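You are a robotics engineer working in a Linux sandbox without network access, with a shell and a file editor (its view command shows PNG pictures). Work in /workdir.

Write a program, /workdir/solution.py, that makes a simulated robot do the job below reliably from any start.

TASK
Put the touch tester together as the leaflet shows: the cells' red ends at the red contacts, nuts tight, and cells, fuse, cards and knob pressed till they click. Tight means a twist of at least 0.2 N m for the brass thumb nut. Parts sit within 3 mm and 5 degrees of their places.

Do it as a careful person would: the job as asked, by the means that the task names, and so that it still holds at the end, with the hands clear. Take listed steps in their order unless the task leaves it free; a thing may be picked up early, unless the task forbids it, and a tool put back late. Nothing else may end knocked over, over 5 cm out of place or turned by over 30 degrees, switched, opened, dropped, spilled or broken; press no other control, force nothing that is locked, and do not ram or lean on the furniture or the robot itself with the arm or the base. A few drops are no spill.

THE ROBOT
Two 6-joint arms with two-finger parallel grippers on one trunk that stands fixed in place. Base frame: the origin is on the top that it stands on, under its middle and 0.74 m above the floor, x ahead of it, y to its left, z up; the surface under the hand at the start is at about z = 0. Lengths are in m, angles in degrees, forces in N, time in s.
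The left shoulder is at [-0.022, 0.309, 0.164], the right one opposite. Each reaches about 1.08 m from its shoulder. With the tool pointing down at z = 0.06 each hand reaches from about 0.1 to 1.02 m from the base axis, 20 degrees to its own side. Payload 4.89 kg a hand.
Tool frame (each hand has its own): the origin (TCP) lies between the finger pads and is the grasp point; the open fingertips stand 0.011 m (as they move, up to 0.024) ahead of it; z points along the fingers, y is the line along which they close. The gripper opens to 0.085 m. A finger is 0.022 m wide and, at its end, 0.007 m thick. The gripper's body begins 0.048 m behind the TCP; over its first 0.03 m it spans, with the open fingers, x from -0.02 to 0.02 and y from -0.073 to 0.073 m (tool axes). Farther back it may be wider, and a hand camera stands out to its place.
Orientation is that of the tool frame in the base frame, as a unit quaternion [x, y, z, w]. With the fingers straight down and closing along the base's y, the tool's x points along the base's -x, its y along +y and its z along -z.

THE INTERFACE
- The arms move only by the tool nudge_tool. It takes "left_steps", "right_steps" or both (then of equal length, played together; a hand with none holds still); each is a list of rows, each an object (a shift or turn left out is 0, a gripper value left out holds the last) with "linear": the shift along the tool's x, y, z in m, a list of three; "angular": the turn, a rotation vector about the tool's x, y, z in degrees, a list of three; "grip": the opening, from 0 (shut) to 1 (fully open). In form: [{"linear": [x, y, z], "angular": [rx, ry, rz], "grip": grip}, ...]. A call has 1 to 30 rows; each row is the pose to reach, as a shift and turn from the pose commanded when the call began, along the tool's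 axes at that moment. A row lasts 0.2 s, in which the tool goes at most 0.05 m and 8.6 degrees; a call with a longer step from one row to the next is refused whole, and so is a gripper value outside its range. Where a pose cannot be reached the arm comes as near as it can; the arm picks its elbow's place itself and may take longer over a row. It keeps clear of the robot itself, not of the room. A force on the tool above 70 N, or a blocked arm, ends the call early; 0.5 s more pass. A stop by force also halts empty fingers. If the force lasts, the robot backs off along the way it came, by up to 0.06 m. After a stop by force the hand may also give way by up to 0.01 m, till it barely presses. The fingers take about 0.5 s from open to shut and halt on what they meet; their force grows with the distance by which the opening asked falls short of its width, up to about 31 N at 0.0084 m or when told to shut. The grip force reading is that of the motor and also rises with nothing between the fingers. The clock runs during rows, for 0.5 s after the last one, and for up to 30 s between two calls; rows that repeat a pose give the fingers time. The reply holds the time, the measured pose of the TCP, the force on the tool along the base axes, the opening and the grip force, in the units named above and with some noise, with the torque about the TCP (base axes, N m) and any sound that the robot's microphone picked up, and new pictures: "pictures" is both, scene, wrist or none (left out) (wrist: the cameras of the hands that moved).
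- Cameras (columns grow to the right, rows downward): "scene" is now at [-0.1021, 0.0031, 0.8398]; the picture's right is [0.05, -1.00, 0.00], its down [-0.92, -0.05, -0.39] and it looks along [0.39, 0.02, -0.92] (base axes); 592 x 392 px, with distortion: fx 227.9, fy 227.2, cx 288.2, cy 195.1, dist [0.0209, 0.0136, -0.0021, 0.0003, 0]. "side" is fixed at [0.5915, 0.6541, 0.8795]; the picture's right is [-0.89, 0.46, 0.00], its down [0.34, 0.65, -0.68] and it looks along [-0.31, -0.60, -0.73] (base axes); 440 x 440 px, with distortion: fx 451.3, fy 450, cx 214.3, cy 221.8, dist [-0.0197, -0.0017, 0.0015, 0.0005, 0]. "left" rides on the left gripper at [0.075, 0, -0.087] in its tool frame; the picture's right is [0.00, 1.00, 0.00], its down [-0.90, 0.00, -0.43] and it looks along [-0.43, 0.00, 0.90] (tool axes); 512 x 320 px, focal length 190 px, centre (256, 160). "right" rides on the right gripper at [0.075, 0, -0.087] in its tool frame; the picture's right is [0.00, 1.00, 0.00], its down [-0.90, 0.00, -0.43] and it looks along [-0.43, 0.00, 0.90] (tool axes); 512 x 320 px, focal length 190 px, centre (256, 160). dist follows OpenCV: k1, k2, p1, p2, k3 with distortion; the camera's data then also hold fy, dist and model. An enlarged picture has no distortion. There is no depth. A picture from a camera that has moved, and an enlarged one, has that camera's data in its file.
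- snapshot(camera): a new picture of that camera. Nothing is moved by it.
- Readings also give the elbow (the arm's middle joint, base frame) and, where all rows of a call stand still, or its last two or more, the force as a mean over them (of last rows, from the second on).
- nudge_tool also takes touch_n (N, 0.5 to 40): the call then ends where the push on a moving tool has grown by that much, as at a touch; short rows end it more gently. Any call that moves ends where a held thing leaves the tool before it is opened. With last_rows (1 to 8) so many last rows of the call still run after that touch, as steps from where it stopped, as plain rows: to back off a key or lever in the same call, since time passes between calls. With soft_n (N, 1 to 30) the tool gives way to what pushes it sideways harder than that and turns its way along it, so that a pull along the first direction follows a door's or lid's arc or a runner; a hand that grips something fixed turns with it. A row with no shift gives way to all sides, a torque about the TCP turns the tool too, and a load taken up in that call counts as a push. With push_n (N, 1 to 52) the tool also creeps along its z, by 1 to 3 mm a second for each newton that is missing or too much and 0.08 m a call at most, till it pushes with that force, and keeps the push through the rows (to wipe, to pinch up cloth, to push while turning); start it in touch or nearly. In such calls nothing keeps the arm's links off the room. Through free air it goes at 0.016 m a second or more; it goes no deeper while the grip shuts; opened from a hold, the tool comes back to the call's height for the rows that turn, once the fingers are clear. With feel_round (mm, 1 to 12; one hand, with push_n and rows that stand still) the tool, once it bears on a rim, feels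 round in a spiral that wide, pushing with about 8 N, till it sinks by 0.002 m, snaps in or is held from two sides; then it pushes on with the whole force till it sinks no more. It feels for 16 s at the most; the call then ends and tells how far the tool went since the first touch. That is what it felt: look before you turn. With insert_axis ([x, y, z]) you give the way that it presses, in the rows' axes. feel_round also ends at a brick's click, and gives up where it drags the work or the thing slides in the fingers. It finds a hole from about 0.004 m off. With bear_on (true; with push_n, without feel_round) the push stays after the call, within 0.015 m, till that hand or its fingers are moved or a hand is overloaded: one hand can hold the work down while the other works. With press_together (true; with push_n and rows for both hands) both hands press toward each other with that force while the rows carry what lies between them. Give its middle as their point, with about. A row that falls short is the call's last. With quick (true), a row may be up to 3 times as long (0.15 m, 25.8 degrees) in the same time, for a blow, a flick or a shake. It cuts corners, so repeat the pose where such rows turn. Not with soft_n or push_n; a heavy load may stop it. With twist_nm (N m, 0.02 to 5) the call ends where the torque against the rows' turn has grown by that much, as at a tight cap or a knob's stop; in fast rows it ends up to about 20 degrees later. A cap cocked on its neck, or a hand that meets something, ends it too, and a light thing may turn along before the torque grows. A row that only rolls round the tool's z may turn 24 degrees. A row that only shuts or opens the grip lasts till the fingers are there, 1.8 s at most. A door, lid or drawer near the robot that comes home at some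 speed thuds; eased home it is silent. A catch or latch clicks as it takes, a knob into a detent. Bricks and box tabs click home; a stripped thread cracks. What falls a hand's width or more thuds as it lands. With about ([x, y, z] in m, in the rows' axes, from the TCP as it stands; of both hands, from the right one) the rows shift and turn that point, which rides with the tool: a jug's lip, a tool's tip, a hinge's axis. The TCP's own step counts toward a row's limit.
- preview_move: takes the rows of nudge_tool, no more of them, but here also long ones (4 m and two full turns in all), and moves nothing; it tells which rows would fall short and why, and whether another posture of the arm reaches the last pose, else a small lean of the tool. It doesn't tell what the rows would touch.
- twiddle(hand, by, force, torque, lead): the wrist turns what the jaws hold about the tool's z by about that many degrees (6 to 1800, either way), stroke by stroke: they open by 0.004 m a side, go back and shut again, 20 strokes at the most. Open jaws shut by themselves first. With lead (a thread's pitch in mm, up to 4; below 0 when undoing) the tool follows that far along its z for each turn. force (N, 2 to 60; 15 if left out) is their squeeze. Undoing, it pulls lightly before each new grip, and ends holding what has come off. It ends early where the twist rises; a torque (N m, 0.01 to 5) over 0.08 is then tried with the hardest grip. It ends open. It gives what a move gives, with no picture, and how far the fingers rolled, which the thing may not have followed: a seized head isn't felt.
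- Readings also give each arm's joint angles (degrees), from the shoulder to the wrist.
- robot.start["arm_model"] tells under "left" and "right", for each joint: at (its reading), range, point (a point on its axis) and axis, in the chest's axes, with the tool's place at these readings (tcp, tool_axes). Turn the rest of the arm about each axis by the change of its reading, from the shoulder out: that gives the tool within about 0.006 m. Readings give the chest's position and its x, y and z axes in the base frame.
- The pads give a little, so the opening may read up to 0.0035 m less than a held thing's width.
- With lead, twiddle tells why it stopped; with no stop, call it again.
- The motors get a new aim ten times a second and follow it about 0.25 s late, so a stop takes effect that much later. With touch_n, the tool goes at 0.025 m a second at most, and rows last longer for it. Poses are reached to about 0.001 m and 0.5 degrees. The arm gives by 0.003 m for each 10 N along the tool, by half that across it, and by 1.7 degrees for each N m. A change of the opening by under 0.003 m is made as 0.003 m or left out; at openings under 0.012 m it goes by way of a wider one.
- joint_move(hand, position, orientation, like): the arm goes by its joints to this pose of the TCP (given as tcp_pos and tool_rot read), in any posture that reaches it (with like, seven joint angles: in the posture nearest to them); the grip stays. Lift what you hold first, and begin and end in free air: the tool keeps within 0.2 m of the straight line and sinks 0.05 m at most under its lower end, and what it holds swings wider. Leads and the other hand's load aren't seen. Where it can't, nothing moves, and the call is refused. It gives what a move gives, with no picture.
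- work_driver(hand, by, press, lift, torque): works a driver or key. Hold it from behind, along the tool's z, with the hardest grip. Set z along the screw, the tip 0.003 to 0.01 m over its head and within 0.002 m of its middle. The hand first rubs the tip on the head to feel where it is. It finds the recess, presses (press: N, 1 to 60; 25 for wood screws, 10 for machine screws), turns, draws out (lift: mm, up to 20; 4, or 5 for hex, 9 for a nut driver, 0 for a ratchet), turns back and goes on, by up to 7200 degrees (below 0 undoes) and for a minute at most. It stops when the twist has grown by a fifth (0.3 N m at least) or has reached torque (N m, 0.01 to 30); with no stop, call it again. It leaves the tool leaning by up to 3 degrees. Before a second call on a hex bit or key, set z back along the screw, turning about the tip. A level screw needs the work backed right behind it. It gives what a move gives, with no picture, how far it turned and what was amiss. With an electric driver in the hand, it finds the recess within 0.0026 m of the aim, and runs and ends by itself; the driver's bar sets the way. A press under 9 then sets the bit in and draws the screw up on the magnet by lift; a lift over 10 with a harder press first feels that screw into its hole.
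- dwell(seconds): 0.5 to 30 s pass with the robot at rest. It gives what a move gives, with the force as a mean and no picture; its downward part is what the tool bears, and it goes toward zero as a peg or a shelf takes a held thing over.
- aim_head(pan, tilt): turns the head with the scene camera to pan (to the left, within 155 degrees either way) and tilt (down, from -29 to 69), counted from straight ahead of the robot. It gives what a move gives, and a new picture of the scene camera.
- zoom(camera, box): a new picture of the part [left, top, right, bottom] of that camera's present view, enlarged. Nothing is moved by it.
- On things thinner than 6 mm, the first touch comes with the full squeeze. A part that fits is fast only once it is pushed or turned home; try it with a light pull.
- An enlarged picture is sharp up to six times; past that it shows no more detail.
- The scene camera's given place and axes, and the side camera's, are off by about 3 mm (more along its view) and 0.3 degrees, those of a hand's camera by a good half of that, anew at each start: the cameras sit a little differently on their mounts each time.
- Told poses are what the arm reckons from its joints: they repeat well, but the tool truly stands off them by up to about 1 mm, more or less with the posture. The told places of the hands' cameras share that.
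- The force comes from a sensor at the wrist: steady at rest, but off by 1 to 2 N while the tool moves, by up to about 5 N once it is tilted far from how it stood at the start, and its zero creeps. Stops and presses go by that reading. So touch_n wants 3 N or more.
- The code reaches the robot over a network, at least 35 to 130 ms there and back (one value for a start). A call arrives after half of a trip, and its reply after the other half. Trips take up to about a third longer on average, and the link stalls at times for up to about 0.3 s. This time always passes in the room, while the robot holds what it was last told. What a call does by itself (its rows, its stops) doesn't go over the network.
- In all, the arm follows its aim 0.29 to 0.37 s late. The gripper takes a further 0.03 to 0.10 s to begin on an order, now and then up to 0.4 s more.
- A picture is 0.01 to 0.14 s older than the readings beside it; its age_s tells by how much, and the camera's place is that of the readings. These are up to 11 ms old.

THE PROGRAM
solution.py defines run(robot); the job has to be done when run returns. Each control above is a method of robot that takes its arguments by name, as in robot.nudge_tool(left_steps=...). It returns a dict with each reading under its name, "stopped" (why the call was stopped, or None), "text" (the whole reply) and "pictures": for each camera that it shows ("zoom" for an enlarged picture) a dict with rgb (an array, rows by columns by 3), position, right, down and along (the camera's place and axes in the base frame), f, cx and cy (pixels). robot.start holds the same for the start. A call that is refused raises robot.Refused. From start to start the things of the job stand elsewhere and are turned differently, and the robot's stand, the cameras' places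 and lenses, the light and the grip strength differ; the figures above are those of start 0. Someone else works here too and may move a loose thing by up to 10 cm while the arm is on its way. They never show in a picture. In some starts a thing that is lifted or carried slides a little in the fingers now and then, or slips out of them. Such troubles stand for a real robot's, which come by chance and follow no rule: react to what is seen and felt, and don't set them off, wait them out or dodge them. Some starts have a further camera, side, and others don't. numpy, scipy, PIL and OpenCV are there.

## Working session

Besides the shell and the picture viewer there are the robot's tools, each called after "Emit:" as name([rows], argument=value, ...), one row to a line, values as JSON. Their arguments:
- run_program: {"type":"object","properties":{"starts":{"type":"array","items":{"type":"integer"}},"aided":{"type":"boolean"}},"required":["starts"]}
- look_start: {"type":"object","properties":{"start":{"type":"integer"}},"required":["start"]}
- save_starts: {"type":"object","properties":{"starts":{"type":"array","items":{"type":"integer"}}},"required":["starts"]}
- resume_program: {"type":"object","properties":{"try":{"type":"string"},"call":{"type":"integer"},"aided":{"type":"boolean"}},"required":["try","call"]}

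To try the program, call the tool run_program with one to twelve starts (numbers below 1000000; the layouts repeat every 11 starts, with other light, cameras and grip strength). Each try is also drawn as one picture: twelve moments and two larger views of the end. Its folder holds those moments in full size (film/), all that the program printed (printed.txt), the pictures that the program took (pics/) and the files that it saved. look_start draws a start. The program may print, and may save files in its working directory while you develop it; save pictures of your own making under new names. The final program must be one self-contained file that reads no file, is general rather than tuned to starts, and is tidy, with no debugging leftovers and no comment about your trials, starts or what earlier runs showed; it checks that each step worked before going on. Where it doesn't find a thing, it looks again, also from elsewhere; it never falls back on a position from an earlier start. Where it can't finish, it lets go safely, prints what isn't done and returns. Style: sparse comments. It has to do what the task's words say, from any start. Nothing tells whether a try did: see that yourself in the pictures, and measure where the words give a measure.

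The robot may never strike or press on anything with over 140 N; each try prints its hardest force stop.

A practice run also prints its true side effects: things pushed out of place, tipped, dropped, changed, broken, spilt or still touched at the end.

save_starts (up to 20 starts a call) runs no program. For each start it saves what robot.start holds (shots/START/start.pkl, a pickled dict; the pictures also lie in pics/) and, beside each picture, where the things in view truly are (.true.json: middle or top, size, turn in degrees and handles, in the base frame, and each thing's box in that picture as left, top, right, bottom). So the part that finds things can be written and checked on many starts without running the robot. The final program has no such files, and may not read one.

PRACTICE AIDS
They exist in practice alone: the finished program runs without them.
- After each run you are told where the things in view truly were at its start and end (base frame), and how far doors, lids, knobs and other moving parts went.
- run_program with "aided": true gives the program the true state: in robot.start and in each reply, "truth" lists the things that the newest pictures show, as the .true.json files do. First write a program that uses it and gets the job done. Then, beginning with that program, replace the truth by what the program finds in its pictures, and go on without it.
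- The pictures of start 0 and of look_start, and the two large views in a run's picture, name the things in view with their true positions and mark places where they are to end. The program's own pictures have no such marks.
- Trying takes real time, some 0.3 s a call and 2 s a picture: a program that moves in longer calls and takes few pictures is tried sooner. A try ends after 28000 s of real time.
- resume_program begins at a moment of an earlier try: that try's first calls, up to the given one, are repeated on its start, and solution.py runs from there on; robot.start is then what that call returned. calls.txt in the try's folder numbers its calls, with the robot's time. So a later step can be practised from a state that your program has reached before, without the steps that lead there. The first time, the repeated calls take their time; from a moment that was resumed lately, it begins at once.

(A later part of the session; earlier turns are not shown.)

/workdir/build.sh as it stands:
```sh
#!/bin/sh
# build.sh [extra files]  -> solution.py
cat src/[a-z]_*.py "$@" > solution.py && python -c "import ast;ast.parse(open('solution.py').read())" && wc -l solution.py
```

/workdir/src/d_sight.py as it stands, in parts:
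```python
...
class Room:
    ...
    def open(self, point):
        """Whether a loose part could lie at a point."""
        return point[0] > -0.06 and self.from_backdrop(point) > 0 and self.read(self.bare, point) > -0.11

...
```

Emit:
run_program(starts=[157,155])

```text
start 157: the program ran to its end; ended at 84 s after 82 calls; force stops 0; side effects: none; picture: runs/062_start157/film.png
truly, at the start (base frame, m): touch tester chassis middle [0.3, 0.01, 0.026], turned -91.0 degrees; main board middle [0.111, -0.165, 0.018], turned -88.0 degrees; tester cover middle [0.329, 0.267, 0.014], turned -13.0 degrees; cell middle [0.189, -0.377, 0.009], turned 67.0 degrees; cell middle [0.323, -0.445, 0.011], turned -66.0 degrees; fuse middle [0.434, -0.132, 0.003], turned 59.0 degrees; brass thumb nut middle [0.062, 0.19, 0.007], turned 105.0 degrees; brass thumb nut middle [0.22, 0.449, 0.007], turned 23.0 degrees; round knob middle [0.116, 0.317, 0.008], turned 15.0 degrees; red model card middle [0.322, -0.204, 0.026], turned -88.0 degrees; blue model card middle [0.326, -0.3, 0.026], turned -88.0 degrees; yellow model card middle [0.324, -0.268, 0.026], turned -88.0 degrees; white model card middle [0.32, -0.173, 0.026], turned -88.0 degrees; tester leaflet middle [0.574, -0.006, 0.133], turned -89.0 degrees; sealed cragfil carton middle [0.617, -0.435, 0.052], turned -92.0 degrees; sealed cragfil carton middle [0.623, -0.56, 0.052], turned -88.0 degrees
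truly, at the end (base frame, m): touch tester chassis middle [0.3, 0.01, 0.026], turned -91.0 degrees; main board middle [0.111, -0.165, 0.018], turned -88.0 degrees; tester cover middle [0.329, 0.267, 0.014], turned -13.0 degrees; cell middle [0.189, -0.377, 0.009], turned 67.0 degrees; cell middle [0.323, -0.445, 0.011], turned -66.0 degrees; fuse middle [0.434, -0.132, 0.003], turned 59.0 degrees; brass thumb nut middle [0.062, 0.19, 0.007], turned 105.0 degrees; brass thumb nut middle [0.22, 0.449, 0.007], turned 23.0 degrees; round knob middle [0.116, 0.317, 0.008], turned 15.0 degrees; red model card middle [0.322, -0.204, 0.026], turned -88.0 degrees; blue model card middle [0.326, -0.3, 0.026], turned -88.0 degrees; yellow model card middle [0.324, -0.268, 0.026], turned -88.0 degrees; white model card middle [0.32, -0.173, 0.026], turned -88.0 degrees; sealed ampelvo carton middle [0.615, 0.565, 0.051], turned -90.0 degrees; sealed ampelvo carton middle [0.619, 0.44, 0.051], turned -88.0 degrees; sealed ampelvo carton middle [0.611, 0.31, 0.051], turned -91.0 degrees
left 13 setbacks 1 real 67 ['Stopped CRASH                    ~~~~~~~^^^^^^^^^^^^^^^^^^\nT']

start 155: the program ran to its end; ended at 84 s after 82 calls; force stops 0; side effects: none; picture: runs/062_start155/film.png
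truly, at the start (base frame, m): touch tester chassis middle [0.218, 0.006, 0.026], turned -18.0 degrees; main board middle [0.04, -0.215, 0.028], turned -3.0 degrees; tester cover middle [0.219, 0.249, 0.014], turned -88.0 degrees; cell middle [0.288, -0.458, 0.009], turned -126.0 degrees; cell middle [0.345, -0.406, 0.009], turned 40.0 degrees; fuse middle [0.362, -0.248, 0.003], turned 127.0 degrees; brass thumb nut middle [0.289, 0.418, 0.007], turned -91.0 degrees; brass thumb nut middle [0.24, 0.515, 0.007], turned -4.0 degrees; round knob middle [0.349, 0.426, 0.008], turned -157.0 degrees; red model card middle [0.247, -0.183, 0.026], turned -87.0 degrees; blue model card middle [0.252, -0.279, 0.026], turned -87.0 degrees; yellow model card middle [0.25, -0.247, 0.026], turned -87.0 degrees; white model card middle [0.246, -0.152, 0.026], turned -87.0 degrees; tester leaflet middle [0.514, 0.011, 0.133], turned -104.0 degrees; sealed cragfil carton middle [0.571, -0.305, 0.052], turned -89.0 degrees; sealed cragfil carton middle [0.567, -0.435, 0.052], turned -93.0 degrees
truly, at the end (base frame, m): touch tester chassis middle [0.218, 0.006, 0.026], turned -18.0 degrees; main board middle [0.04, -0.215, 0.028], turned -3.0 degrees; tester cover middle [0.219, 0.249, 0.014], turned -88.0 degrees; cell middle [0.288, -0.458, 0.009], turned -126.0 degrees; cell middle [0.345, -0.406, 0.009], turned 40.0 degrees; fuse middle [0.362, -0.248, 0.003], turned 127.0 degrees; brass thumb nut middle [0.289, 0.418, 0.007], turned -91.0 degrees; brass thumb nut middle [0.24, 0.515, 0.007], turned -4.0 degrees; round knob middle [0.349, 0.426, 0.008], turned -157.0 degrees; red model card middle [0.247, -0.183, 0.026], turned -87.0 degrees; blue model card middle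 [0.252, -0.279, 0.026], turned -87.0 degrees; yellow model card middle [0.25, -0.247, 0.026], turned -87.0 degrees; white model card middle [0.246, -0.152, 0.026], turned -87.0 degrees; sealed ampelvo carton middle [0.565, 0.565, 0.051], turned -90.0 degrees; sealed ampelvo carton middle [0.569, 0.44, 0.051], turned -88.0 degrees; sealed ampelvo carton middle [0.561, 0.31, 0.051], turned -92.0 degrees
left 13 setbacks 1 real 68 ['Stopped CRASH                    ~~~~~~~^^^^^^^^^^^^^^^^^^\nT']
```

```bash
cd /workdir && cat runs/062_start157/printed.txt | tail -20; ls runs/062_start157; tail -40 solution.py; cat runs/062_start157/*.log 2>/dev/null | tail -40
```

```text
left 13 setbacks 1 real 67 ['Stopped CRASH                    ~~~~~~~^^^^^^^^^^^^^^^^^^\nT']
calls.txt
events.pkl
film
film.png
log.txt
pics
printed.txt
solution.py
        DEPTH[0] += 1
        try: r = f(*a, **k)
        finally: DEPTH[0] -= 1
        fr = sys._getframe(1)
        while fr.f_code.co_name.startswith('<'): fr = fr.f_back
        if not DEPTH[0] and fr.f_code.co_name != 'calibrate':
            spy = Job.me.spy
            EVENTS.append(dict(n=spy.n, by=fr.f_code.co_name, f=f.__name__, a=pack(a), k=pack(k), r=r,
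                               truth=[(t['name'], t['centre'], t.get('yaw')) for t in getattr(spy, 'truth', [])]))
        return r
    return g
fit, refine, locate = recorded(fit), recorded(refine), recorded(locate)

_run = run; _init = Job.__init__; _install = Job.install
def __init__(self, robot): _init(self, robot); self.spy = robot; Job.me = self
Job.__init__ = __init__
def install(self, name, seat):
    k = len(STEPS) - len(self.pending); print('##', k, name); _install(self, name, seat); save_state(self, 's%d' % (k + 1))
Job.install = install
class OverBudget(Exception): pass
_find = Job.find
def find(self, *a):
    if time.time() - self.t0 > globals().get('BUDGET', 4000): raise OverBudget()
    return _find(self, *a)
Job.find = find
def run(robot):
    Job.t0 = time.time()
    import io, contextlib, traceback
    spy = Spy(robot); spy.echo = True; t0 = time.time()
    class Log:
        f = open('log.txt', 'w'); short = []
        def write(s, x):
            s.f.write(x); s.f.flush()
            if x.startswith(('Trying', 'Stopped', 'In leaving')): s.short.append(x[:110])
        def flush(s): pass
    with contextlib.redirect_stdout(Log()):
        try: _run(spy)
        except Exception: print('Stopped CRASH ' + traceback.format_exc()[-90:]); print(traceback.format_exc())
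    pickle.dump(EVENTS, open('events.pkl', 'wb'))
    print('left', len(Job.me.pending), 'setbacks', len(Log.short), 'real', round(time.time() - t0), [x[:60] for x in Log.short if x.startswith('Stopped')])
```

```bash
cd /workdir && tail -40 runs/062_start157/log.txt; grep -n "def line" -A12 sol_061.py
```

```text
Stopped CRASH                    ~~~~~~~^^^^^^^^^^^^^^^^^^
TypeError: 'function' object is not iterable

Traceback (most recent call last):
  File "solution.py", line 2745, in run
    try: _run(spy)
         ~~~~^^^^^
  File "solution.py", line 2573, in run
    job.assemble()
    ~~~~~~~~~~~~^^
  File "solution.py", line 2550, in assemble
    self.survey()
    ~~~~~~~~~~~^^
  File "solution.py", line 1537, in survey
    for _, T in self.room.credible(locate(views, kind, self.room.things, self.room.open, 5))[:NUMBERS.get(kind.name, 1)]:
                                   ~~~~~~^^^^^^^^^^^^^^^^^^^^^^^^^^^^^^^^^^^^^^^^^^^^^^^^^^
  File "solution.py", line 2717, in g
    truth=[(t['name'], t['centre'], t.get('yaw')) for t in getattr(spy, 'truth', [])]))
                                                           ~~~~~~~^^^^^^^^^^^^^^^^^^
TypeError: 'function' object is not iterable

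767:    def line(self, goal, step=0.02, hold=0, **options):
768-        return self.play(list(straight(self.aim, goal, step, 6.0)[1:]) + [goal] * hold, **options)
769-
770-    def fingers(self, width):
771-        return self.play([self.aim] * 4, [width] * 4)
772-
773-    def pinch(self, width):
774-        """Shuts the fingers in steps on something that wide; returns why they stopped early, if they did."""
775-        widths = [*np.arange(self.width - 4, max(width, 13), -4), 0, 0, 0, 0]
776-        return self.play([self.aim] * len(widths), widths, touch_n=20)
777-
778-    def roll_to(self, goal):
779-        """Moves by the joints to a pose close by that differs mainly by the roll of the wrist."""
```

Emit:
run_program(starts=[157,155], aided=true)

```text
start 157: the program ran to its end; ended at 1345 s after 738 calls; force stops 0; side effects: none; picture: runs/063_start157/film.png
truly, at the start (base frame, m): touch tester chassis middle [0.3, 0.01, 0.026], turned -91.0 degrees; main board middle [0.111, -0.165, 0.018], turned -88.0 degrees; tester cover middle [0.329, 0.267, 0.014], turned -13.0 degrees; cell middle [0.189, -0.377, 0.009], turned 67.0 degrees; cell middle [0.323, -0.445, 0.011], turned -66.0 degrees; fuse middle [0.434, -0.132, 0.003], turned 59.0 degrees; brass thumb nut middle [0.062, 0.19, 0.007], turned 105.0 degrees; brass thumb nut middle [0.22, 0.449, 0.007], turned 23.0 degrees; round knob middle [0.116, 0.317, 0.008], turned 15.0 degrees; red model card middle [0.322, -0.204, 0.026], turned -88.0 degrees; blue model card middle [0.326, -0.3, 0.026], turned -88.0 degrees; yellow model card middle [0.324, -0.268, 0.026], turned -88.0 degrees; white model card middle [0.32, -0.173, 0.026], turned -88.0 degrees; tester leaflet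 middle [0.574, -0.006, 0.133], turned -89.0 degrees; sealed cragfil carton middle [0.617, -0.435, 0.052], turned -92.0 degrees; sealed cragfil carton middle [0.623, -0.56, 0.052], turned -88.0 degrees
truly, at the end (base frame, m): touch tester chassis middle [0.298, 0.012, 0.026], turned -91.0 degrees; main board middle [0.328, 0.012, 0.034], turned -91.0 degrees; tester cover middle [0.299, 0.012, 0.05], turned -91.0 degrees; cell middle [0.245, -0.039, 0.021], turned -91.0 degrees; fuse middle [0.246, 0.013, 0.021], turned 89.0 degrees; brass thumb nut middle [0.28, 0.1, 0.046], turned 128.0 degrees; brass thumb nut middle [0.277, -0.076, 0.046], turned -67.0 degrees; round knob middle [0.327, -0.048, 0.049], turned 1.0 degrees; red model card middle [0.329, 0.062, 0.041], turned -91.0 degrees; blue model card middle [0.329, 0.033, 0.041], turned -91.0 degrees; yellow model card middle [0.328, 0.006, 0.041], turned -92.0 degrees; white model card middle [0.327, -0.023, 0.041], turned -91.0 degrees; sealed ampelvo carton middle [0.615, 0.565, 0.051], turned -90.0 degrees; cell rest middle [0.362, -0.388, 0.007], turned -81.0 degrees; sealed cragfil carton middle [0.623, -0.56, 0.052], turned -88.0 degrees; sealed ampelvo carton middle [0.619, 0.44, 0.051], turned -88.0 degrees
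left 0 setbacks 0 real 1258 []

start 155: the program ran to its end; ended at 1419 s after 792 calls; force stops 0; side effects: none; picture: runs/063_start155/film.png
truly, at the start (base frame, m): touch tester chassis middle [0.218, 0.006, 0.026], turned -18.0 degrees; main board middle [0.04, -0.215, 0.028], turned -3.0 degrees; tester cover middle [0.219, 0.249, 0.014], turned -88.0 degrees; cell middle [0.288, -0.458, 0.009], turned -126.0 degrees; cell middle [0.345, -0.406, 0.009], turned 40.0 degrees; fuse middle [0.362, -0.248, 0.003], turned 127.0 degrees; brass thumb nut middle [0.289, 0.418, 0.007], turned -91.0 degrees; brass thumb nut middle [0.24, 0.515, 0.007], turned -4.0 degrees; round knob middle [0.349, 0.426, 0.008], turned -157.0 degrees; red model card middle [0.247, -0.183, 0.026], turned -87.0 degrees; blue model card middle [0.252, -0.279, 0.026], turned -87.0 degrees; yellow model card middle [0.25, -0.247, 0.026], turned -87.0 degrees; white model card middle [0.246, -0.152, 0.026], turned -87.0 degrees; tester leaflet middle [0.514, 0.011, 0.133], turned -104.0 degrees; sealed cragfil carton middle [0.571, -0.305, 0.052], turned -89.0 degrees; sealed cragfil carton middle [0.567, -0.435, 0.052], turned -93.0 degrees
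truly, at the end (base frame, m): touch tester chassis middle [0.245, 0.004, 0.026], turned -17.0 degrees; main board middle [0.254, 0.034, 0.034], turned -17.0 degrees; tester cover middle [0.245, 0.005, 0.05], turned -17.0 degrees; cell middle [0.28, -0.061, 0.021], turned -17.0 degrees; cell middle [0.18, -0.03, 0.021], turned -17.0 degrees; brass thumb nut middle [0.323, -0.041, 0.046], turned 89.0 degrees; brass thumb nut middle [0.155, 0.011, 0.046], turned -120.0 degrees; round knob middle [0.311, 0.016, 0.049], turned 142.0 degrees; red model card middle [0.206, 0.048, 0.041], turned -17.0 degrees; blue model card middle [0.233, 0.04, 0.041], turned -17.0 degrees; yellow model card middle [0.259, 0.032, 0.041], turned -17.0 degrees; white model card middle [0.286, 0.024, 0.041], turned -17.0 degrees; sealed ampelvo carton middle [0.565, 0.565, 0.051], turned -90.0 degrees; sealed cragfil carton middle [0.573, -0.56, 0.052], turned -88.0 degrees; sealed cragfil carton middle [0.567, -0.435, 0.052], turned -93.0 degrees; sealed ampelvo carton middle [0.569, 0.44, 0.051], turned -88.0 degrees
left 0 setbacks 3 real 1338 []
```

```bash
cd /workdir && ./build.sh && cmp solution.py sol_061.py; head -60 runs/063_start155/log.txt | cut -c1-220; echo; grep -n "unit moved" runs/063_start155/log.txt | cut -c1-150; echo; diff <(cut -d' ' -f1,4- runs/061_start157/calls.txt) <(cut -d' ' -f1,4- runs/063_start157/calls.txt) | head -5; grep -n "##" runs/063_start157/log.txt; grep -n "==" runs/063_start157/log.txt
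```

```text
2576 solution.py
 [90] inspect chassis left True [216.1   6.1   0. ] [  0.    0.  -17.9] err [-1.9  0.1 -0.3]
## 0 board
 [124] inspect board right True [  42.6 -214.6   10.2] [ 0.6 -7.8 -2.6] err [ 0.2  0.3 -0.1]
  plan ('direct', 'left', 'w38.1', 'g8 t16') 0s at [-127.6 -268.    10.2] [ 1.8 -7.7 14.7]
Trying again: there is no way to the board.
   (touch ['', '[30.4 -0.3 -2. ] F [-9.6 -0.4  0.3]'] w [52.5, 16.8] )
 [135] inspect board right True [  42.6 -214.3    9.9] [ 0.5 -7.7 -2.6] err [ 0.2  0.6 -0.4]
  plan ('direct', 'left', 'w38.1', 'g29 t32') 1s at [-127.7 -267.7    9.9] [ 1.6 -7.6 14.7]
Trying again: there is no way to the board.
   (touch ['', '[30.4 -0.3 -2. ] F [-9.6 -0.4  0.3]'] w [52.5, 16.8] )
 [146] inspect board right True [  42.7 -214.4   10.2] [ 0.5 -7.9 -2.5] err [ 0.2  0.5 -0.1]
  plan ('direct', 'right', 'w9.1', 'g17 t29') 2s at [-127.6 -267.8   10.2] [ 1.7 -7.7 14.7]
 [155] took right w9.1/8.8 lean 21 c29
 [167] unit moved [ 2.  -0.1 -0.4] [-0. -0.  0.]
 [171] gauge 0.65 slide [-0.5 -0.   0.1] [-0.  -0.3  0.1] err [-0.2 -0.2 -0.3]
 [175] insert True touch [0.3 0.2 0.1] F [ 2.5 -0.3 -0.6] end [0.3 0.2 0.1] F [ 2.5 -0.3 -0.6] 
 [181] observe [ 0.4 -0.1  0.6] [ 0.1 -0.1 -0.2]
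== s1 181
## 1 cell
 [187] inspect cell right True [ 344.3 -406.5    9. ] [-0.   0.  40.2] err [-1.  -0.7  0. ]
  plan ('direct', 'right', 'w18.0', 'g0 t10') 0s at [ 215.6 -361.5    9.2] [ 0.   0.  57.5]
 [197] took right w18/17.8 lean 0 c10
 [207] gauge 0.76 slide [-0.5 -0.   0.7] [-0.  -0.   0.1] err [-0.6  0.  -0.7]
 [211] insert True touch [0.1 0.2 4.9] F [-0.4  0.8 -3.1] end [0.1 0.2 4.9] F [-0.4  0.8 -3.1] 
  [221] nudge_tool | heard: snap
 [224] pressed right [-0.2 -0.9 -0.8] F [ 0.  -0.7  0.2] clicked True
== s2 224
## 2 cell
 [230] inspect cell right True [ 288.2 -458.     9. ] [  -0.    -0.  -125.8] err [0.4 0.3 0. ]
  plan ('direct', 'right', 'w18.0', 'g10 t28') 2s at [ 177.5 -427.6    8.7] [-0.000e+00  1.000e-01 -1.085e+02]
 [239] took right w18/17.8 lean 15 c28
 [249] gauge 0.77 slide [-0.5  0.1  0.1] [-0.  -0.6 -0. ] err [-0.6  0.  -0.6]
  [253] nudge_tool | heard: snap
 [253] insert True touch [0.  0.2 0.3] F [-0.6  0.  -0.5] end [0.  0.2 0.3] F [-0.6  0.  -0.5] heard: snap
 [266] pressed right [-0.3  0.3 -0.5] F [ 0.  -0.3  0.2] clicked True
== s3 266
## 3 fuse
 [272] inspect fuse right True [ 355.1 -239.9    2.3] [ 41.8  82.8 -41.8] err [-1.   0.1 -0.7]
  plan ('pass', 'right', 'w19.0', 'g0 t2') 1s at [ 176.6 -199.5    2.5] [ 28.5  86.7 -28.5]
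 [281] took right w19/18.9 lean 0 c2
 [288] gauge 0.64 slide [ 0.2  0.  -1. ] [-0.   0.6  0. ] err [ 0.2 -0.4 -0.2]
 [300] passed w5.3
 [307] unit moved [-1.8 -0.2  0.3] [ 0. -0. -0.]
 [311] gauge 0.47 slide [1.5 0.2 1. ] [-0.  -8.   0.1] err [-1.   0.2  0.6]
  [315] nudge_tool | heard: snap
 [315] insert True touch [ 0.5 -0.5  3.2] F [-0.2  0.2  1.1] end [ 0.5 -0.5  3.2] F [-0.2  0.2  1.1] heard: snap
 [321] unit moved [ 1.1 -0.6 -0. ] [ 0.  -0.  -0.1]
 [328] pressed left [-2.2 -0.6  0.5] F [-0.5  0.3 -0.4] clicked True
== s4 328
## 4 cover
 [335] inspect cover left True [218. 249.   0.] [ -0.    0.  -88.3] err [-1. -0.  0.]
  plan ('direct', 'left', 'w11.6', 'g2 t16') 0s at [-9.920e+01  2.271e+02  1.000e-01] [ -0.    0.  -70.9]
 [347] took left w11.6/11.9 lean 20 c16
 [367] gauge 0.90 slide [-0.7  0.   0.3] [0.1 0.3 0.1] err [-0.4 -0.3 -0.2]
 [371] insert True touch [-0.1  0.   0.5] F [-0.1  1.2 -3. ] end [-0.1  0.   0.5] F [-0.1  1.2 -3. ] 
 [377] observe [-0.2 -0.2  0.1] [ 0. -0.  0.]
== s5 377
## 5 nut
 [384] inspect nut left True [241.2 515.8   0. ] [-0.  -0.  -4.1] err [1.2 0.8 0. ]
  plan ('direct', 'left', 'w25.4', 'g2 t13') 0s at [-1.564e+02  4.885e+02  1.000e-01] [-0.  -0.  13.2]

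14: [167] unit moved [ 2.  -0.1 -0.4] [-0. -0.  0.]
43: [307] unit moved [-1.8 -0.2  0.3] [ 0. -0. -0.]
47: [321] unit moved [ 1.1 -0.6 -0. ] [ 0.  -0.  -0.1]
71: [446] unit moved [-0.   1.1  0.3] [-0.   0.   0.3]
76: [464] unit moved [ 0.1 -0.5 -0.8] [-0.   0.  -0.4]
79: [473] unit moved [-0.6  0.6  0.5] [0.  0.  0.2]
88: [503] unit moved [ 0.5 -1.2 -0.4] [ 0.  -0.  -0.5]
106: [581] unit moved [ 1.6  0.5 -0.1] [ 0.  -0.1 -0. ]
143: [756] unit moved [-0.8 -0.6 -0.1] [-0. -0. -0.]

142,147c142,147
< 142 nudge_tool
< 143 zoom
< 144 nudge_tool
< 145 preview_move
2:## 0 board
11:## 1 cell
20:## 2 cell
29:## 3 fuse
41:## 4 cover
50:## 5 nut
67:## 6 nut
86:## 7 red card
95:## 8 blue card
104:## 9 yellow card
113:## 10 white card
122:## 11 knob
139:## 12 blue card
10:== s1 136
19:== s2 178
28:== s3 222
40:== s4 282
49:== s5 329
66:== s6 403
85:== s7 478
94:== s8 525
103:== s9 567
112:== s10 610
121:== s11 652
138:== s12 722
141:== s13 733
```

```bash
cd /workdir && sed -n 1,150p runs/063_start157/log.txt | cut -c1-200; python - <<'E'
import difflib
def rd(p):
    L=[l.split() for l in open(p)]
    out=[];t0=0
    for l in L:
        t=float(l[1]); out.append((int(l[0]),l[3],round(t-t0,1))); t0=t
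    return out
a,b=rd('runs/061_start157/calls.txt'),rd('runs/063_start157/calls.txt')
sm=difflib.SequenceMatcher(None,[x[1] for x in a],[x[1] for x in b],autojunk=False)
for op,i,j,k,l in sm.get_opcodes():
    if op!='equal': print(op,a[i:j],b[k:l])
    else:
        for x,y in zip(a[i:j],b[k:l]):
            if abs(x[2]-y[2])>0.9 and x[1] not in('zoom','preview_move'): print('   dt',x,y)
E
```

```text
 [90] inspect chassis left True [300.3  11.7   0. ] [ -0.    0.  -91.4] err [ 0.3  1.7 -0.3]
## 0 board
 [98] inspect board right True [ 111. -165.    0.] [  0.   -0.  -88.7] err [-0.  -0.  -0.1]
  plan ('direct', 'right', 'w38.1', 'g1 t10') 0s at [ 181.4 -184.8   -0. ] [ 0.  -0.   2.7]
 [107] took right w38.1/38.0 lean 10 c10
 [119] unit moved [ 1.9 -0.7  0.3] [-0.1  0.1 -0.1]
 [126] gauge 0.66 slide [-0.1 -0.  -0.5] [ 0.2 -0.1 -0.2] err [-0.6 -0.3 -0.3]
 [130] insert True touch [-0.  -0.2 -0.2] F [0.  0.6 2.2] end [-0.  -0.2 -0.2] F [0.  0.6 2.2] 
 [136] observe [0.4 0.1 0.3] [0.1 0.  0.3]
== s1 136
## 1 cell
 [142] inspect cell right True [ 188.2 -377.4    9. ] [ 0.  -0.  67.4] err [-1.  -0.7  0. ]
  plan ('direct', 'right', 'w18.0', 'g13 t39') 5s at [ 390.  -100.8    9.3] [-1.00e-01 -1.00e-01  1.59e+02]
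 [151] took right w18/18.0 lean 33 c39
 [161] gauge 0.85 slide [-0.5  0.1 -0.1] [ 0.1  0.3 -0.1] err [ 0.4  0.7 -0.6]
  [165] nudge_tool | heard: snap
 [165] insert True touch [ 0.   0.  -0.3] F [-2.9 -1.9  8. ] end [ 0.   0.  -0.3] F [-2.9 -1.9  8. ] heard: snap
 [178] pressed right [ 0.4  1.2 -1. ] F [0.  0.  0.1] clicked True
== s2 178
## 2 cell
 [185] inspect cell right True [ 322.6 -443.9   11.7] [  3.3   5.1 -65.8] err [-0.6  1.5  0.8]
  plan ('direct', 'right', 'w18.0', 'g0 t11') 1s at [452.8  35.6  12.5] [-1.2  5.5 25.7]
 [194] took right w18/18.0 lean 6 c11
 [205] gauge 0.72 slide [-0.3 -0.1  0.7] [ 0.  -1.3  0.1] err [-0.4 -0.   0. ]
  [209] nudge_tool | heard: snap
 [209] insert True touch [ 0.1  0.5 -0.1] F [0.2 0.7 0.1] end [ 0.1  0.5 -0.1] F [0.2 0.7 0.1] heard: snap
 [222] pressed right [ 0.7  0.  -0.9] F [-0.3  0.   0.2] clicked True
== s3 222
## 3 fuse
 [229] inspect fuse right True [ 439.1 -123.5    2.3] [ 91.6  51.5 -91.6] err [-0.1  0.  -0.7]
  plan ('pass', 'right', 'w19.0', 'g0 t8') 1s at [129.4 143.4   2.7] [ 23.4  87.8 -23.2]
 [238] took right w19/18.7 lean 0 c8
 [244] gauge 0.67 slide [-0.4 -0.1 -1.2] [ 0.  -9.7  0.1] err [ 0.3 -0.5 -0.9]
 [255] passed w5.3
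 [265] gauge 0.61 slide [0.2 0.1 0.7] [-0.1 -0.5  0. ] err [ 0.5 -0.2 -0.2]
  [269] nudge_tool | heard: snap
 [269] insert True touch [ 0.9 -0.   0.1] F [ 1.6  1.3 11.7] end [ 0.9 -0.   0.1] F [ 1.6  1.3 11.7] heard: snap
 [275] unit moved [-0.9  0.6  0. ] [ 0.  0. -0.]
 [282] pressed left [-1.8  0.4  0.3] F [ 0.2 -0.4  1.5] clicked True
== s4 282
## 4 cover
 [288] inspect cover left True [328.  267.2   0. ] [  0.   -0.  -13.8] err [-1.   0.2  0. ]
  plan ('direct', 'left', 'w11.6', 'g0 t2') 0s at [-256.5   21.3   -0.7] [-0.1 -0.  77.6]
 [300] took left w11.6/11.5 lean 0 c2
 [312] unit moved [-0.5  0.8 -0.3] [-0.   0.1 -0. ]
 [319] gauge 0.87 slide [-0.5 -0.1  0. ] [-0.1  0.5 -0. ] err [ 0.1  0.4 -0.3]
 [323] insert True touch [-0.4 -0.2  0. ] F [-0.2 -0.8 -2.2] end [-0.4 -0.2  0. ] F [-0.2 -0.8 -2.2] 
 [329] observe [-0.7  0.8  0.3] [-0. -0.  0.]
== s5 329
## 5 nut
 [335] inspect nut left True [ 63.7 191.2   0. ] [ 0.   0.  -0.3] err [1.7 1.2 0. ]
  plan ('direct', 'left', 'w25.4', 'g1 t13') 1s at [-173.3 -241.8   -0.5] [-0.1 -0.1 91.1]
 [344] took left w25.4/25.5 lean 10 c13
 [350] pin at [ 0.7 -0.2 -0. ] [0. 0. 0.]
 [354] gauge 0.69 slide [-0.5 -0.  -1.3] [0.1 1.1 0.2] err [ 0.7  0.  -0.2]
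 [358] insert True touch [-0.1 -0.3  5.8] F [ 0.4 -0.5  1. ] end [-0.1 -0.3  5.8] F [ 0.4 -0.5  1. ] 
 [367] observe [1.7 0.6 4.3] [ 0.6 -0.2  0.1]
  [371] twiddle | fingers rolled: 900.0 / strokes: 6
 [376] observe [1.9 0.9 1.5] [ 0.2 -0.3 -0.8]
  [380] twiddle | fingers rolled: 900.0 / strokes: 6
 [385] observe [ 1.7  0.8 -1. ] [ 0.7 -0.1 -0.7]
  [389] twiddle | fingers rolled: 352.0 / strokes: 4 / stopped: the twist at the wrist rose to the torque asked for
 [394] observe [ 1.6  0.8 -1.6] [ 0.6  0.1 -5.7]
  [398] twiddle | fingers rolled: 1.0 / strokes: 2 / stopped: the twist at the wrist rose to the torque asked for
 [403] observe [ 1.7  0.7 -1.8] [ 0.5 -0.3  8.4]
== s6 403
## 6 nut
 [409] inspect nut left True [219.4 448.8   0. ] [ 0.  0. 23.] err [-0.6 -0.2  0. ]
  plan ('direct', 'left', 'w25.4', 'g3 t17') 2s at [-434.3  -86.7   -1.1] [ -0.2  -0.  113.8]
 [419] took left w25.4/25.5 lean 30 c17
 [425] pin at [ 0.8 -0.9  0.1] [0. 0. 0.]
 [429] gauge 0.76 slide [-0.5 -0.  -0.1] [ 0.  -0.4  0.1] err [ 0.1 -0.3 -0.2]
 [433] insert True touch [ 0.  -1.2  6.1] F [ 0.7 -0.6  2.7] end [ 0.  -1.2  6.1] F [ 0.7 -0.6  2.7] 
 [442] unit moved [ 1.1 -0.5 -0. ] [0.  0.  0.3]
 [442] observe [ 0.8 -0.   4.4] [ 0.6 -0.4 -0.6]
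  [446] twiddle | fingers rolled: 900.0 / strokes: 6
 [451] observe [ 1.1 -0.3  2. ] [ 0.7 -0.3 -1.3]
  [455] twiddle | fingers rolled: 900.0 / strokes: 6
 [460] observe [ 0.9 -0.1 -1. ] [ 0.9 -0.4 -0.9]
  [464] twiddle | fingers rolled: 352.0 / strokes: 4 / stopped: the twist at the wrist rose to the torque asked for
 [469] observe [ 0.4  0.  -1.4] [ 0.6 -0.4  4.7]
  [473] twiddle | fingers rolled: 0.0 / strokes: 2 / stopped: the twist at the wrist rose to the torque asked for
 [478] unit moved [-0.5 -0.9  0. ] [0.  0.  0.5]
 [478] observe [ 0.8 -0.  -1.7] [ 0.7 -0.2 -5.9]
== s7 478
## 7 red card
 [488] inspect red card right True [ 321.3 -204.5    5.7] [ -0.   -0.  -87.8] err [-0.7 -0.5  0.7]
  plan ('direct', 'right', 'w8.1', 'g0 t4') 0s at [217.   24.1   6.4] [-0.2 -0.2  2.6]
 [497] took right w8.1/8.0 lean 0 c4
 [508] gauge 0.80 slide [-0.2  0.   0.6] [ 0.3 -0.1 -0. ] err [-0.2 -0.5  0.1]
  [512] nudge_tool | heard: snap
 [512] insert True touch [-0.   0.1 -0.4] F [-1.8 -2.2  7.4] end [-0.   0.1 -0.4] F [-1.8 -2.2  7.4] heard: snap
 [525] pressed right [-0.1 -0.6 -1.2] F [0.8 0.9 1.9] clicked True
== s8 525
## 8 blue card
 [531] inspect blue card right True [ 325.  -299.7    5.4] [ -0.   -0.  -87.8] err [-1.   0.3  0.4]
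  plan ('direct', 'right', 'w8.1', 'g0 t5') 0s at [311.   32.9   5.6] [-0.1 -0.   3.4]
 [540] took right w8.1/8.0 lean 0 c5
 [550] gauge 0.79 slide [ 0.1 -0.   0.7] [ 0.2 -0.1 -0. ] err [-0.1 -0.7 -0.6]
  [554] nudge_tool | heard: snap
 [554] insert True touch [-0.  -0.5 -0.3] F [-2.1 -1.9  9.4] end [-0.  -0.5 -0.3] F [-2.1 -1.9  9.4] heard: snap
 [567] pressed right [ 0.4 -0.1 -0.9] F [0.  0.5 0. ] clicked True
== s9 567
## 9 yellow card
 [574] inspect yellow card right True [ 323.8 -267.5    5.5] [-0.   0.  92.2] err [-0.2  0.5  0.6]
  plan ('direct', 'right', 'w8.1', 'g0 t2') 0s at [279.1  31.1   5.5] [ 0.000e+00 -1.000e-01 -1.765e+02]
 [583] took right w8.1/8.0 lean 0 c2
 [593] gauge 0.82 slide [-0.2  0.  -0.1] [ 0.6  0.3 -0.2] err [ 0.1 -0.4 -0.2]
  [597] nudge_tool | heard: snap
 [597] insert True touch [-0.2 -0.5  2.7] F [-0.5  0.1 -1.3] end [-0.2 -0.5  2.7] F [-0.5  0.1 -1.3] heard: snap
 [610] pressed right [-0.6 -1.2 -1.2] F [-0.2  0.4 -0.4] clicked True
== s10 610
## 10 white card
 [616] inspect white card right True [ 320.1 -173.2    5.4] [ 0.  -0.  92.2] err [ 0.1 -0.2  0.4]
  plan ('direct', 'right', 'w8.1', 'g0 t1') 0s at [184.8  25.6   5.3] [ 1.000e-01  0.000e+00 -1.765e+02]
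 [625] took right w8.1/8.0 lean 0 c1
 [635] gauge 0.75 slide [ 0.1 -0.   0.4] [ 0.3  0.2 -0.1] err [-0.2 -0.2  0.5]
  [639] nudge_tool | heard: snap
 [639] insert True touch [-0.3  0.   0.3] F [-2.5 -4.1 10.5] end [-0.3  0.   0.3] F [-2.5 -4.1 10.5] heard: snap
 [652] pressed right [-0.2 -0.3 -0.9] F [-0.1  0.3  0. ] clicked True
== s11 652
## 11 knob
 [661] inspect knob left True [116. 318.   0.] [0.  0.  2.3] err [-0.  1.  0.]
  plan ('stage', 'left', 'w21.7', 'g4 t23') 2s at [-301.8 -189.3   -0.5] [-0.  -0.1 93.5]
 [671] took left w21.7/21.5 lean 45 c23
 [674] gauge 0.77 slide [-0.7 -0.  -0.5] [-0.   0.2 -0. ] err [ 0.7  0.  -0.3]
 [678] laid down at [125.  83.]
 [684] inspect knob left True [121.5  91.    0. ] [ -0.   0. -60.] err [1.5 1.  0. ]
  plan ('direct', 'left', 'w21.7', 'g0 t0') 0s at [ -75.  -178.9   -0.2] [ 0.  -0.1 31.2]
 [693] took left w21.7/21.5 lean 0 c0
 [700] unit moved [-1.5  1.2  0.6] [-0.  -0.   0.1]
 [700] pin at [ 0.6 -0.1  0. ] [ 0.  0. -0.]
 [704] gauge 0.82 slide [-1.2 -0.   0.2] [ 0.  -0.3  0. ] err [ 0.9 -0.5  0.1]
  [709] nudge_tool | the left tool went since the first touch: [-0.0016, -0.0014, -0.0096] / stopped in row 4 (left hand): it sank and bears again, or is held from two sides; the commanded pose is now
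 [709] insert True touch [0.1 0.4 9.8] F [0.5 0.  1.5] end [-1.2 -1.   0.3] F [-0.2 -0.1  9.2] 
  [719] nudge_tool | heard: snap
 [722] pressed left [-0.8 -0.2 -1. ] F [ 0.1 -0.7  1.5] clicked True
== s12 722
## 12 blue card
 [733] pressed left [-0.7 -0.6 -1. ] F [ 0.8 -0.3  1.1] clicked True
== s13 733
   (touch ['[-0.7 -0.6 -1. ] F [ 0.8 -0.3  1.1]', '[-0.2 -0.3 -0.9] F [-0.1  0.3  0. ]'] w [0.0, 0.0] )
delete [(142, 'nudge_tool', 1.1)] []
   dt (144, 'nudge_tool', 9.5) (143, 'nudge_tool', 7.7)
delete [(146, 'nudge_tool', 2.5), (147, 'zoom', 0.1), (148, 'nudge_tool', 1.4), (149, 'nudge_tool', 1.3), (150, 'nudge_tool', 2.7), (151, 'nudge_tool', 2.5), (152, 'nudge_tool', 2.3), (153, 'preview_move', 0.2), (154, 'nudge_tool', 6.7), (155, 'zoom', 0.1), (156, 'preview_move', 0.1), (157, 'nudge_tool', 1.5), (158, 'nudge_tool', 1.2), (159, 'zoom', 0.2), (160, 'preview_move', 0.7), (161, 'nudge_tool', 1.3), (162, 'nudge_tool', 1.1), (163, 'nudge_tool', 1.6), (164, 'zoom', 0.1), (165, 'nudge_tool', 1.4), (166, 'nudge_tool', 1.1), (167, 'nudge_tool', 1.1), (168, 'nudge_tool', 4.2), (169, 'nudge_tool', 1.9), (170, 'nudge_tool', 1.8), (171, 'nudge_tool', 1.7), (172, 'preview_move', 0.1), (173, 'nudge_tool', 6.2), (174, 'zoom', 0.0), (175, 'nudge_tool', 1.5), (176, 'nudge_tool', 1.4), (177, 'nudge_tool', 5.5), (178, 'nudge_tool', 2.3), (179, 'nudge_tool', 1.7), (180, 'nudge_tool', 2.4), (181, 'nudge_tool', 1.9), (182, 'preview_move', 0.2), (183, 'nudge_tool', 3.7), (184, 'nudge_tool', 1.1), (185, 'zoom', 0.1), (186, 'preview_move', 0.2), (187, 'nudge_tool', 1.9), (188, 'zoom', 0.1), (189, 'nudge_tool', 3.2), (190, 'preview_move', 0.1), (191, 'nudge_tool', 3.3)] []
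   dt (192, 'nudge_tool', 1.1) (145, 'nudge_tool', 2.5)
   dt (200, 'nudge_tool', 3.9) (153, 'nudge_tool', 6.7)
   dt (227, 'nudge_tool', 2.3) (180, 'nudge_tool', 3.7)
   dt (230, 'nudge_tool', 4.3) (183, 'nudge_tool', 1.8)
insert [] [(184, 'nudge_tool', 1.2), (185, 'zoom', 0.1), (186, 'nudge_tool', 2.7), (187, 'preview_move', 0.1), (188, 'nudge_tool', 3.3), (189, 'zoom', 0.1), (190, 'nudge_tool', 1.2), (191, 'nudge_tool', 1.3), (192, 'nudge_tool', 2.7), (193, 'nudge_tool', 2.1), (194, 'nudge_tool', 2.1), (195, 'preview_move', 0.2), (196, 'nudge_tool', 3.9), (197, 'nudge_tool', 1.1), (198, 'zoom', 0.1), (199, 'preview_move', 0.1), (200, 'nudge_tool', 1.5), (201, 'zoom', 0.1), (202, 'preview_move', 0.7), (203, 'nudge_tool', 1.3), (204, 'nudge_tool', 1.5), (205, 'zoom', 0.1), (206, 'nudge_tool', 1.4), (207, 'nudge_tool', 1.1), (208, 'nudge_tool', 1.1), (209, 'nudge_tool', 4.0), (210, 'nudge_tool', 1.7), (211, 'nudge_tool', 1.7), (212, 'nudge_tool', 1.7), (213, 'preview_move', 0.2), (214, 'nudge_tool', 5.5), (215, 'zoom', 0.1), (216, 'nudge_tool', 1.4), (217, 'nudge_tool', 1.3), (218, 'nudge_tool', 5.4), (219, 'nudge_tool', 2.5), (220, 'nudge_tool', 1.1), (221, 'nudge_tool', 2.4), (222, 'nudge_tool', 1.9), (223, 'preview_move', 0.2), (224, 'nudge_tool', 2.3), (225, 'nudge_tool', 1.1), (226, 'zoom', 0.1), (227, 'preview_move', 0.2), (228, 'nudge_tool', 4.3)]
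delete [(257, 'nudge_tool', 2.9)] []
   dt (258, 'nudge_tool', 1.1) (255, 'nudge_tool', 3.0)
delete [(290, 'nudge_tool', 3.9)] []
   dt (291, 'nudge_tool', 1.1) (287, 'nudge_tool', 3.9)
delete [(339, 'nudge_tool', 1.1)] []
delete [(354, 'nudge_tool', 1.5)] []
   dt (377, 'twiddle', 51.4) (371, 'twiddle', 52.5)
   dt (386, 'twiddle', 52.7) (380, 'twiddle', 50.5)
insert [] [(413, 'nudge_tool', 1.1)]
delete [(435, 'nudge_tool', 1.9)] []
   dt (439, 'nudge_tool', 4.1) (433, 'nudge_tool', 2.7)
   dt (461, 'twiddle', 53.2) (455, 'twiddle', 51.5)
delete [(486, 'nudge_tool', 4.4), (487, 'nudge_tool', 1.1), (488, 'preview_move', 0.1), (489, 'nudge_tool', 3.1), (490, 'nudge_tool', 1.1), (491, 'zoom', 0.1), (492, 'preview_move', 0.2), (493, 'nudge_tool', 1.6), (494, 'zoom', 0.1), (495, 'nudge_tool', 3.0), (496, 'preview_move', 0.2), (497, 'nudge_tool', 2.9), (498, 'zoom', 0.1), (499, 'nudge_tool', 1.4), (500, 'nudge_tool', 1.3), (501, 'nudge_tool', 2.7), (502, 'nudge_tool', 1.9), (503, 'nudge_tool', 2.1), (504, 'preview_move', 0.2), (505, 'nudge_tool', 3.5), (506, 'zoom', 0.1), (507, 'preview_move', 0.1), (508, 'nudge_tool', 1.5), (509, 'zoom', 0.1), (510, 'preview_move', 0.5), (511, 'nudge_tool', 1.3), (512, 'nudge_tool', 1.3), (513, 'zoom', 0.1), (514, 'nudge_tool', 1.7), (515, 'nudge_tool', 1.1), (516, 'nudge_tool', 1.1), (517, 'nudge_tool', 4.8), (518, 'nudge_tool', 1.7), (519, 'nudge_tool', 1.7), (520, 'nudge_tool', 1.8), (521, 'preview_move', 0.1), (522, 'nudge_tool', 2.5), (523, 'zoom', 0.1), (524, 'nudge_tool', 1.4), (525, 'nudge_tool', 1.3), (526, 'nudge_tool', 5.6), (527, 'nudge_tool', 2.3), (528, 'nudge_tool', 1.1), (529, 'nudge_tool', 1.5), (530, 'nudge_tool', 1.9), (531, 'preview_move', 0.1), (532, 'nudge_tool', 2.6), (533, 'zoom', 0.1), (534, 'preview_move', 0.2), (535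, 'nudge_tool', 1.5), (536, 'zoom', 0.1), (537, 'nudge_tool', 2.9), (538, 'preview_move', 0.1), (539, 'nudge_tool', 1.3), (540, 'zoom', 0.1), (541, 'nudge_tool', 1.4), (542, 'nudge_tool', 1.3), (543, 'nudge_tool', 2.7), (544, 'nudge_tool', 2.4), (545, 'nudge_tool', 2.1), (546, 'preview_move', 0.1), (547, 'nudge_tool', 4.0), (548, 'zoom', 0.0), (549, 'preview_move', 0.2), (550, 'nudge_tool', 1.5), (551, 'zoom', 0.1), (552, 'preview_move', 0.5), (553, 'nudge_tool', 1.3), (554, 'nudge_tool', 1.3), (555, 'zoom', 0.1), (556, 'nudge_tool', 1.8), (557, 'nudge_tool', 1.2), (558, 'nudge_tool', 1.1), (559, 'nudge_tool', 4.8), (560, 'nudge_tool', 1.7), (561, 'nudge_tool', 1.7), (562, 'nudge_tool', 1.8), (563, 'preview_move', 0.1), (564, 'nudge_tool', 2.5), (565, 'zoom', 0.1), (566, 'nudge_tool', 1.4), (567, 'nudge_tool', 1.3), (568, 'nudge_tool', 5.7), (569, 'nudge_tool', 2.3), (570, 'nudge_tool', 1.1)] []
   dt (571, 'nudge_tool', 1.3) (480, 'nudge_tool', 4.3)
   dt (582, 'nudge_tool', 1.4) (491, 'nudge_tool', 2.9)
   dt (623, 'nudge_tool', 4.8) (532, 'nudge_tool', 2.8)
   dt (633, 'nudge_tool', 2.5) (542, 'nudge_tool', 3.9)
   dt (660, 'nudge_tool', 3.7) (569, 'nudge_tool', 2.3)
replace [(661, 'nudge_tool', 1.1)] [(570, 'zoom', 0.1)]
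   dt (663, 'nudge_tool', 3.1) (572, 'nudge_tool', 1.5)
delete [(664, 'nudge_tool', 1.1), (665, 'zoom', 0.1), (666, 'preview_move', 0.2)] []
   dt (667, 'nudge_tool', 3.1) (573, 'nudge_tool', 1.1)
   dt (671, 'nudge_tool', 3.1) (577, 'nudge_tool', 1.3)
insert [] [(587, 'preview_move', 0.1), (588, 'nudge_tool', 1.6), (589, 'zoom', 0.1), (590, 'preview_move', 0.5), (591, 'nudge_tool', 1.3), (592, 'nudge_tool', 1.3), (593, 'zoom', 0.1), (594, 'nudge_tool', 1.9), (595, 'nudge_tool', 1.1), (596, 'nudge_tool', 1.1), (597, 'nudge_tool', 4.3), (598, 'nudge_tool', 1.7), (599, 'nudge_tool', 1.7), (600, 'nudge_tool', 1.8), (601, 'preview_move', 0.1), (602, 'nudge_tool', 2.6), (603, 'zoom', 0.1), (604, 'nudge_tool', 1.4), (605, 'nudge_tool', 1.3), (606, 'nudge_tool', 5.8)]
   dt (682, 'nudge_tool', 4.2) (608, 'nudge_tool', 1.7)
   dt (686, 'nudge_tool', 2.7) (612, 'nudge_tool', 1.7)
   dt (689, 'nudge_tool', 3.1) (615, 'nudge_tool', 1.5)
   dt (691, 'nudge_tool', 2.3) (617, 'nudge_tool', 5.2)
   dt (713, 'nudge_tool', 2.3) (639, 'nudge_tool', 4.7)
   dt (714, 'nudge_tool', 4.8) (640, 'nudge_tool', 2.1)
insert [] [(643, 'preview_move', 0.1), (644, 'nudge_tool', 2.5), (645, 'zoom', 0.1), (646, 'nudge_tool', 1.4), (647, 'nudge_tool', 1.3), (648, 'nudge_tool', 5.6), (649, 'nudge_tool', 2.3), (650, 'nudge_tool', 1.7), (651, 'nudge_tool', 2.5), (652, 'nudge_tool', 1.9), (653, 'preview_move', 0.1), (654, 'nudge_tool', 3.7), (655, 'nudge_tool', 1.1), (656, 'preview_move', 0.2), (657, 'nudge_tool', 3.1), (658, 'zoom', 0.1), (659, 'preview_move', 0.2), (660, 'nudge_tool', 3.9), (661, 'zoom', 0.1), (662, 'nudge_tool', 4.4), (663, 'preview_move', 0.2), (664, 'nudge_tool', 3.1), (665, 'nudge_tool', 1.1), (666, 'zoom', 0.1), (667, 'nudge_tool', 1.4), (668, 'nudge_tool', 1.3), (669, 'nudge_tool',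 2.9), (670, 'nudge_tool', 2.4), (671, 'nudge_tool', 2.3), (672, 'preview_move', 0.2), (673, 'nudge_tool', 2.9), (674, 'zoom', 0.1), (675, 'nudge_tool', 1.9), (676, 'nudge_tool', 4.2), (677, 'nudge_tool', 1.7), (678, 'nudge_tool', 2.1), (679, 'preview_move', 0.2), (680, 'nudge_tool', 2.7), (681, 'zoom', 0.1), (682, 'preview_move', 0.2), (683, 'nudge_tool', 3.1), (684, 'zoom', 0.1), (685, 'nudge_tool', 2.2), (686, 'preview_move', 0.1), (687, 'nudge_tool', 2.3), (688, 'zoom', 0.1), (689, 'nudge_tool', 1.5), (690, 'nudge_tool', 1.3), (691, 'nudge_tool', 2.7), (692, 'nudge_tool', 2.3), (693, 'nudge_tool', 2.3), (694, 'preview_move', 0.1), (695, 'nudge_tool', 3.3), (696, 'zoom', 0.1), (697, 'preview_move', 0.2), (698, 'nudge_tool', 1.5), (699, 'nudge_tool', 1.1), (700, 'zoom', 0.1), (701, 'preview_move', 0.5), (702, 'nudge_tool', 1.3), (703, 'nudge_tool', 1.1), (704, 'zoom', 0.1), (705, 'nudge_tool', 1.5), (706, 'nudge_tool', 1.1), (707, 'nudge_tool', 1.1), (708, 'nudge_tool', 2.3), (709, 'nudge_tool', 5.9), (710, 'nudge_tool', 1.7), (711, 'nudge_tool', 1.7)]
   dt (726, 'nudge_tool', 1.3) (721, 'nudge_tool', 2.3)
delete [(731, 'nudge_tool', 1.1)] []
```

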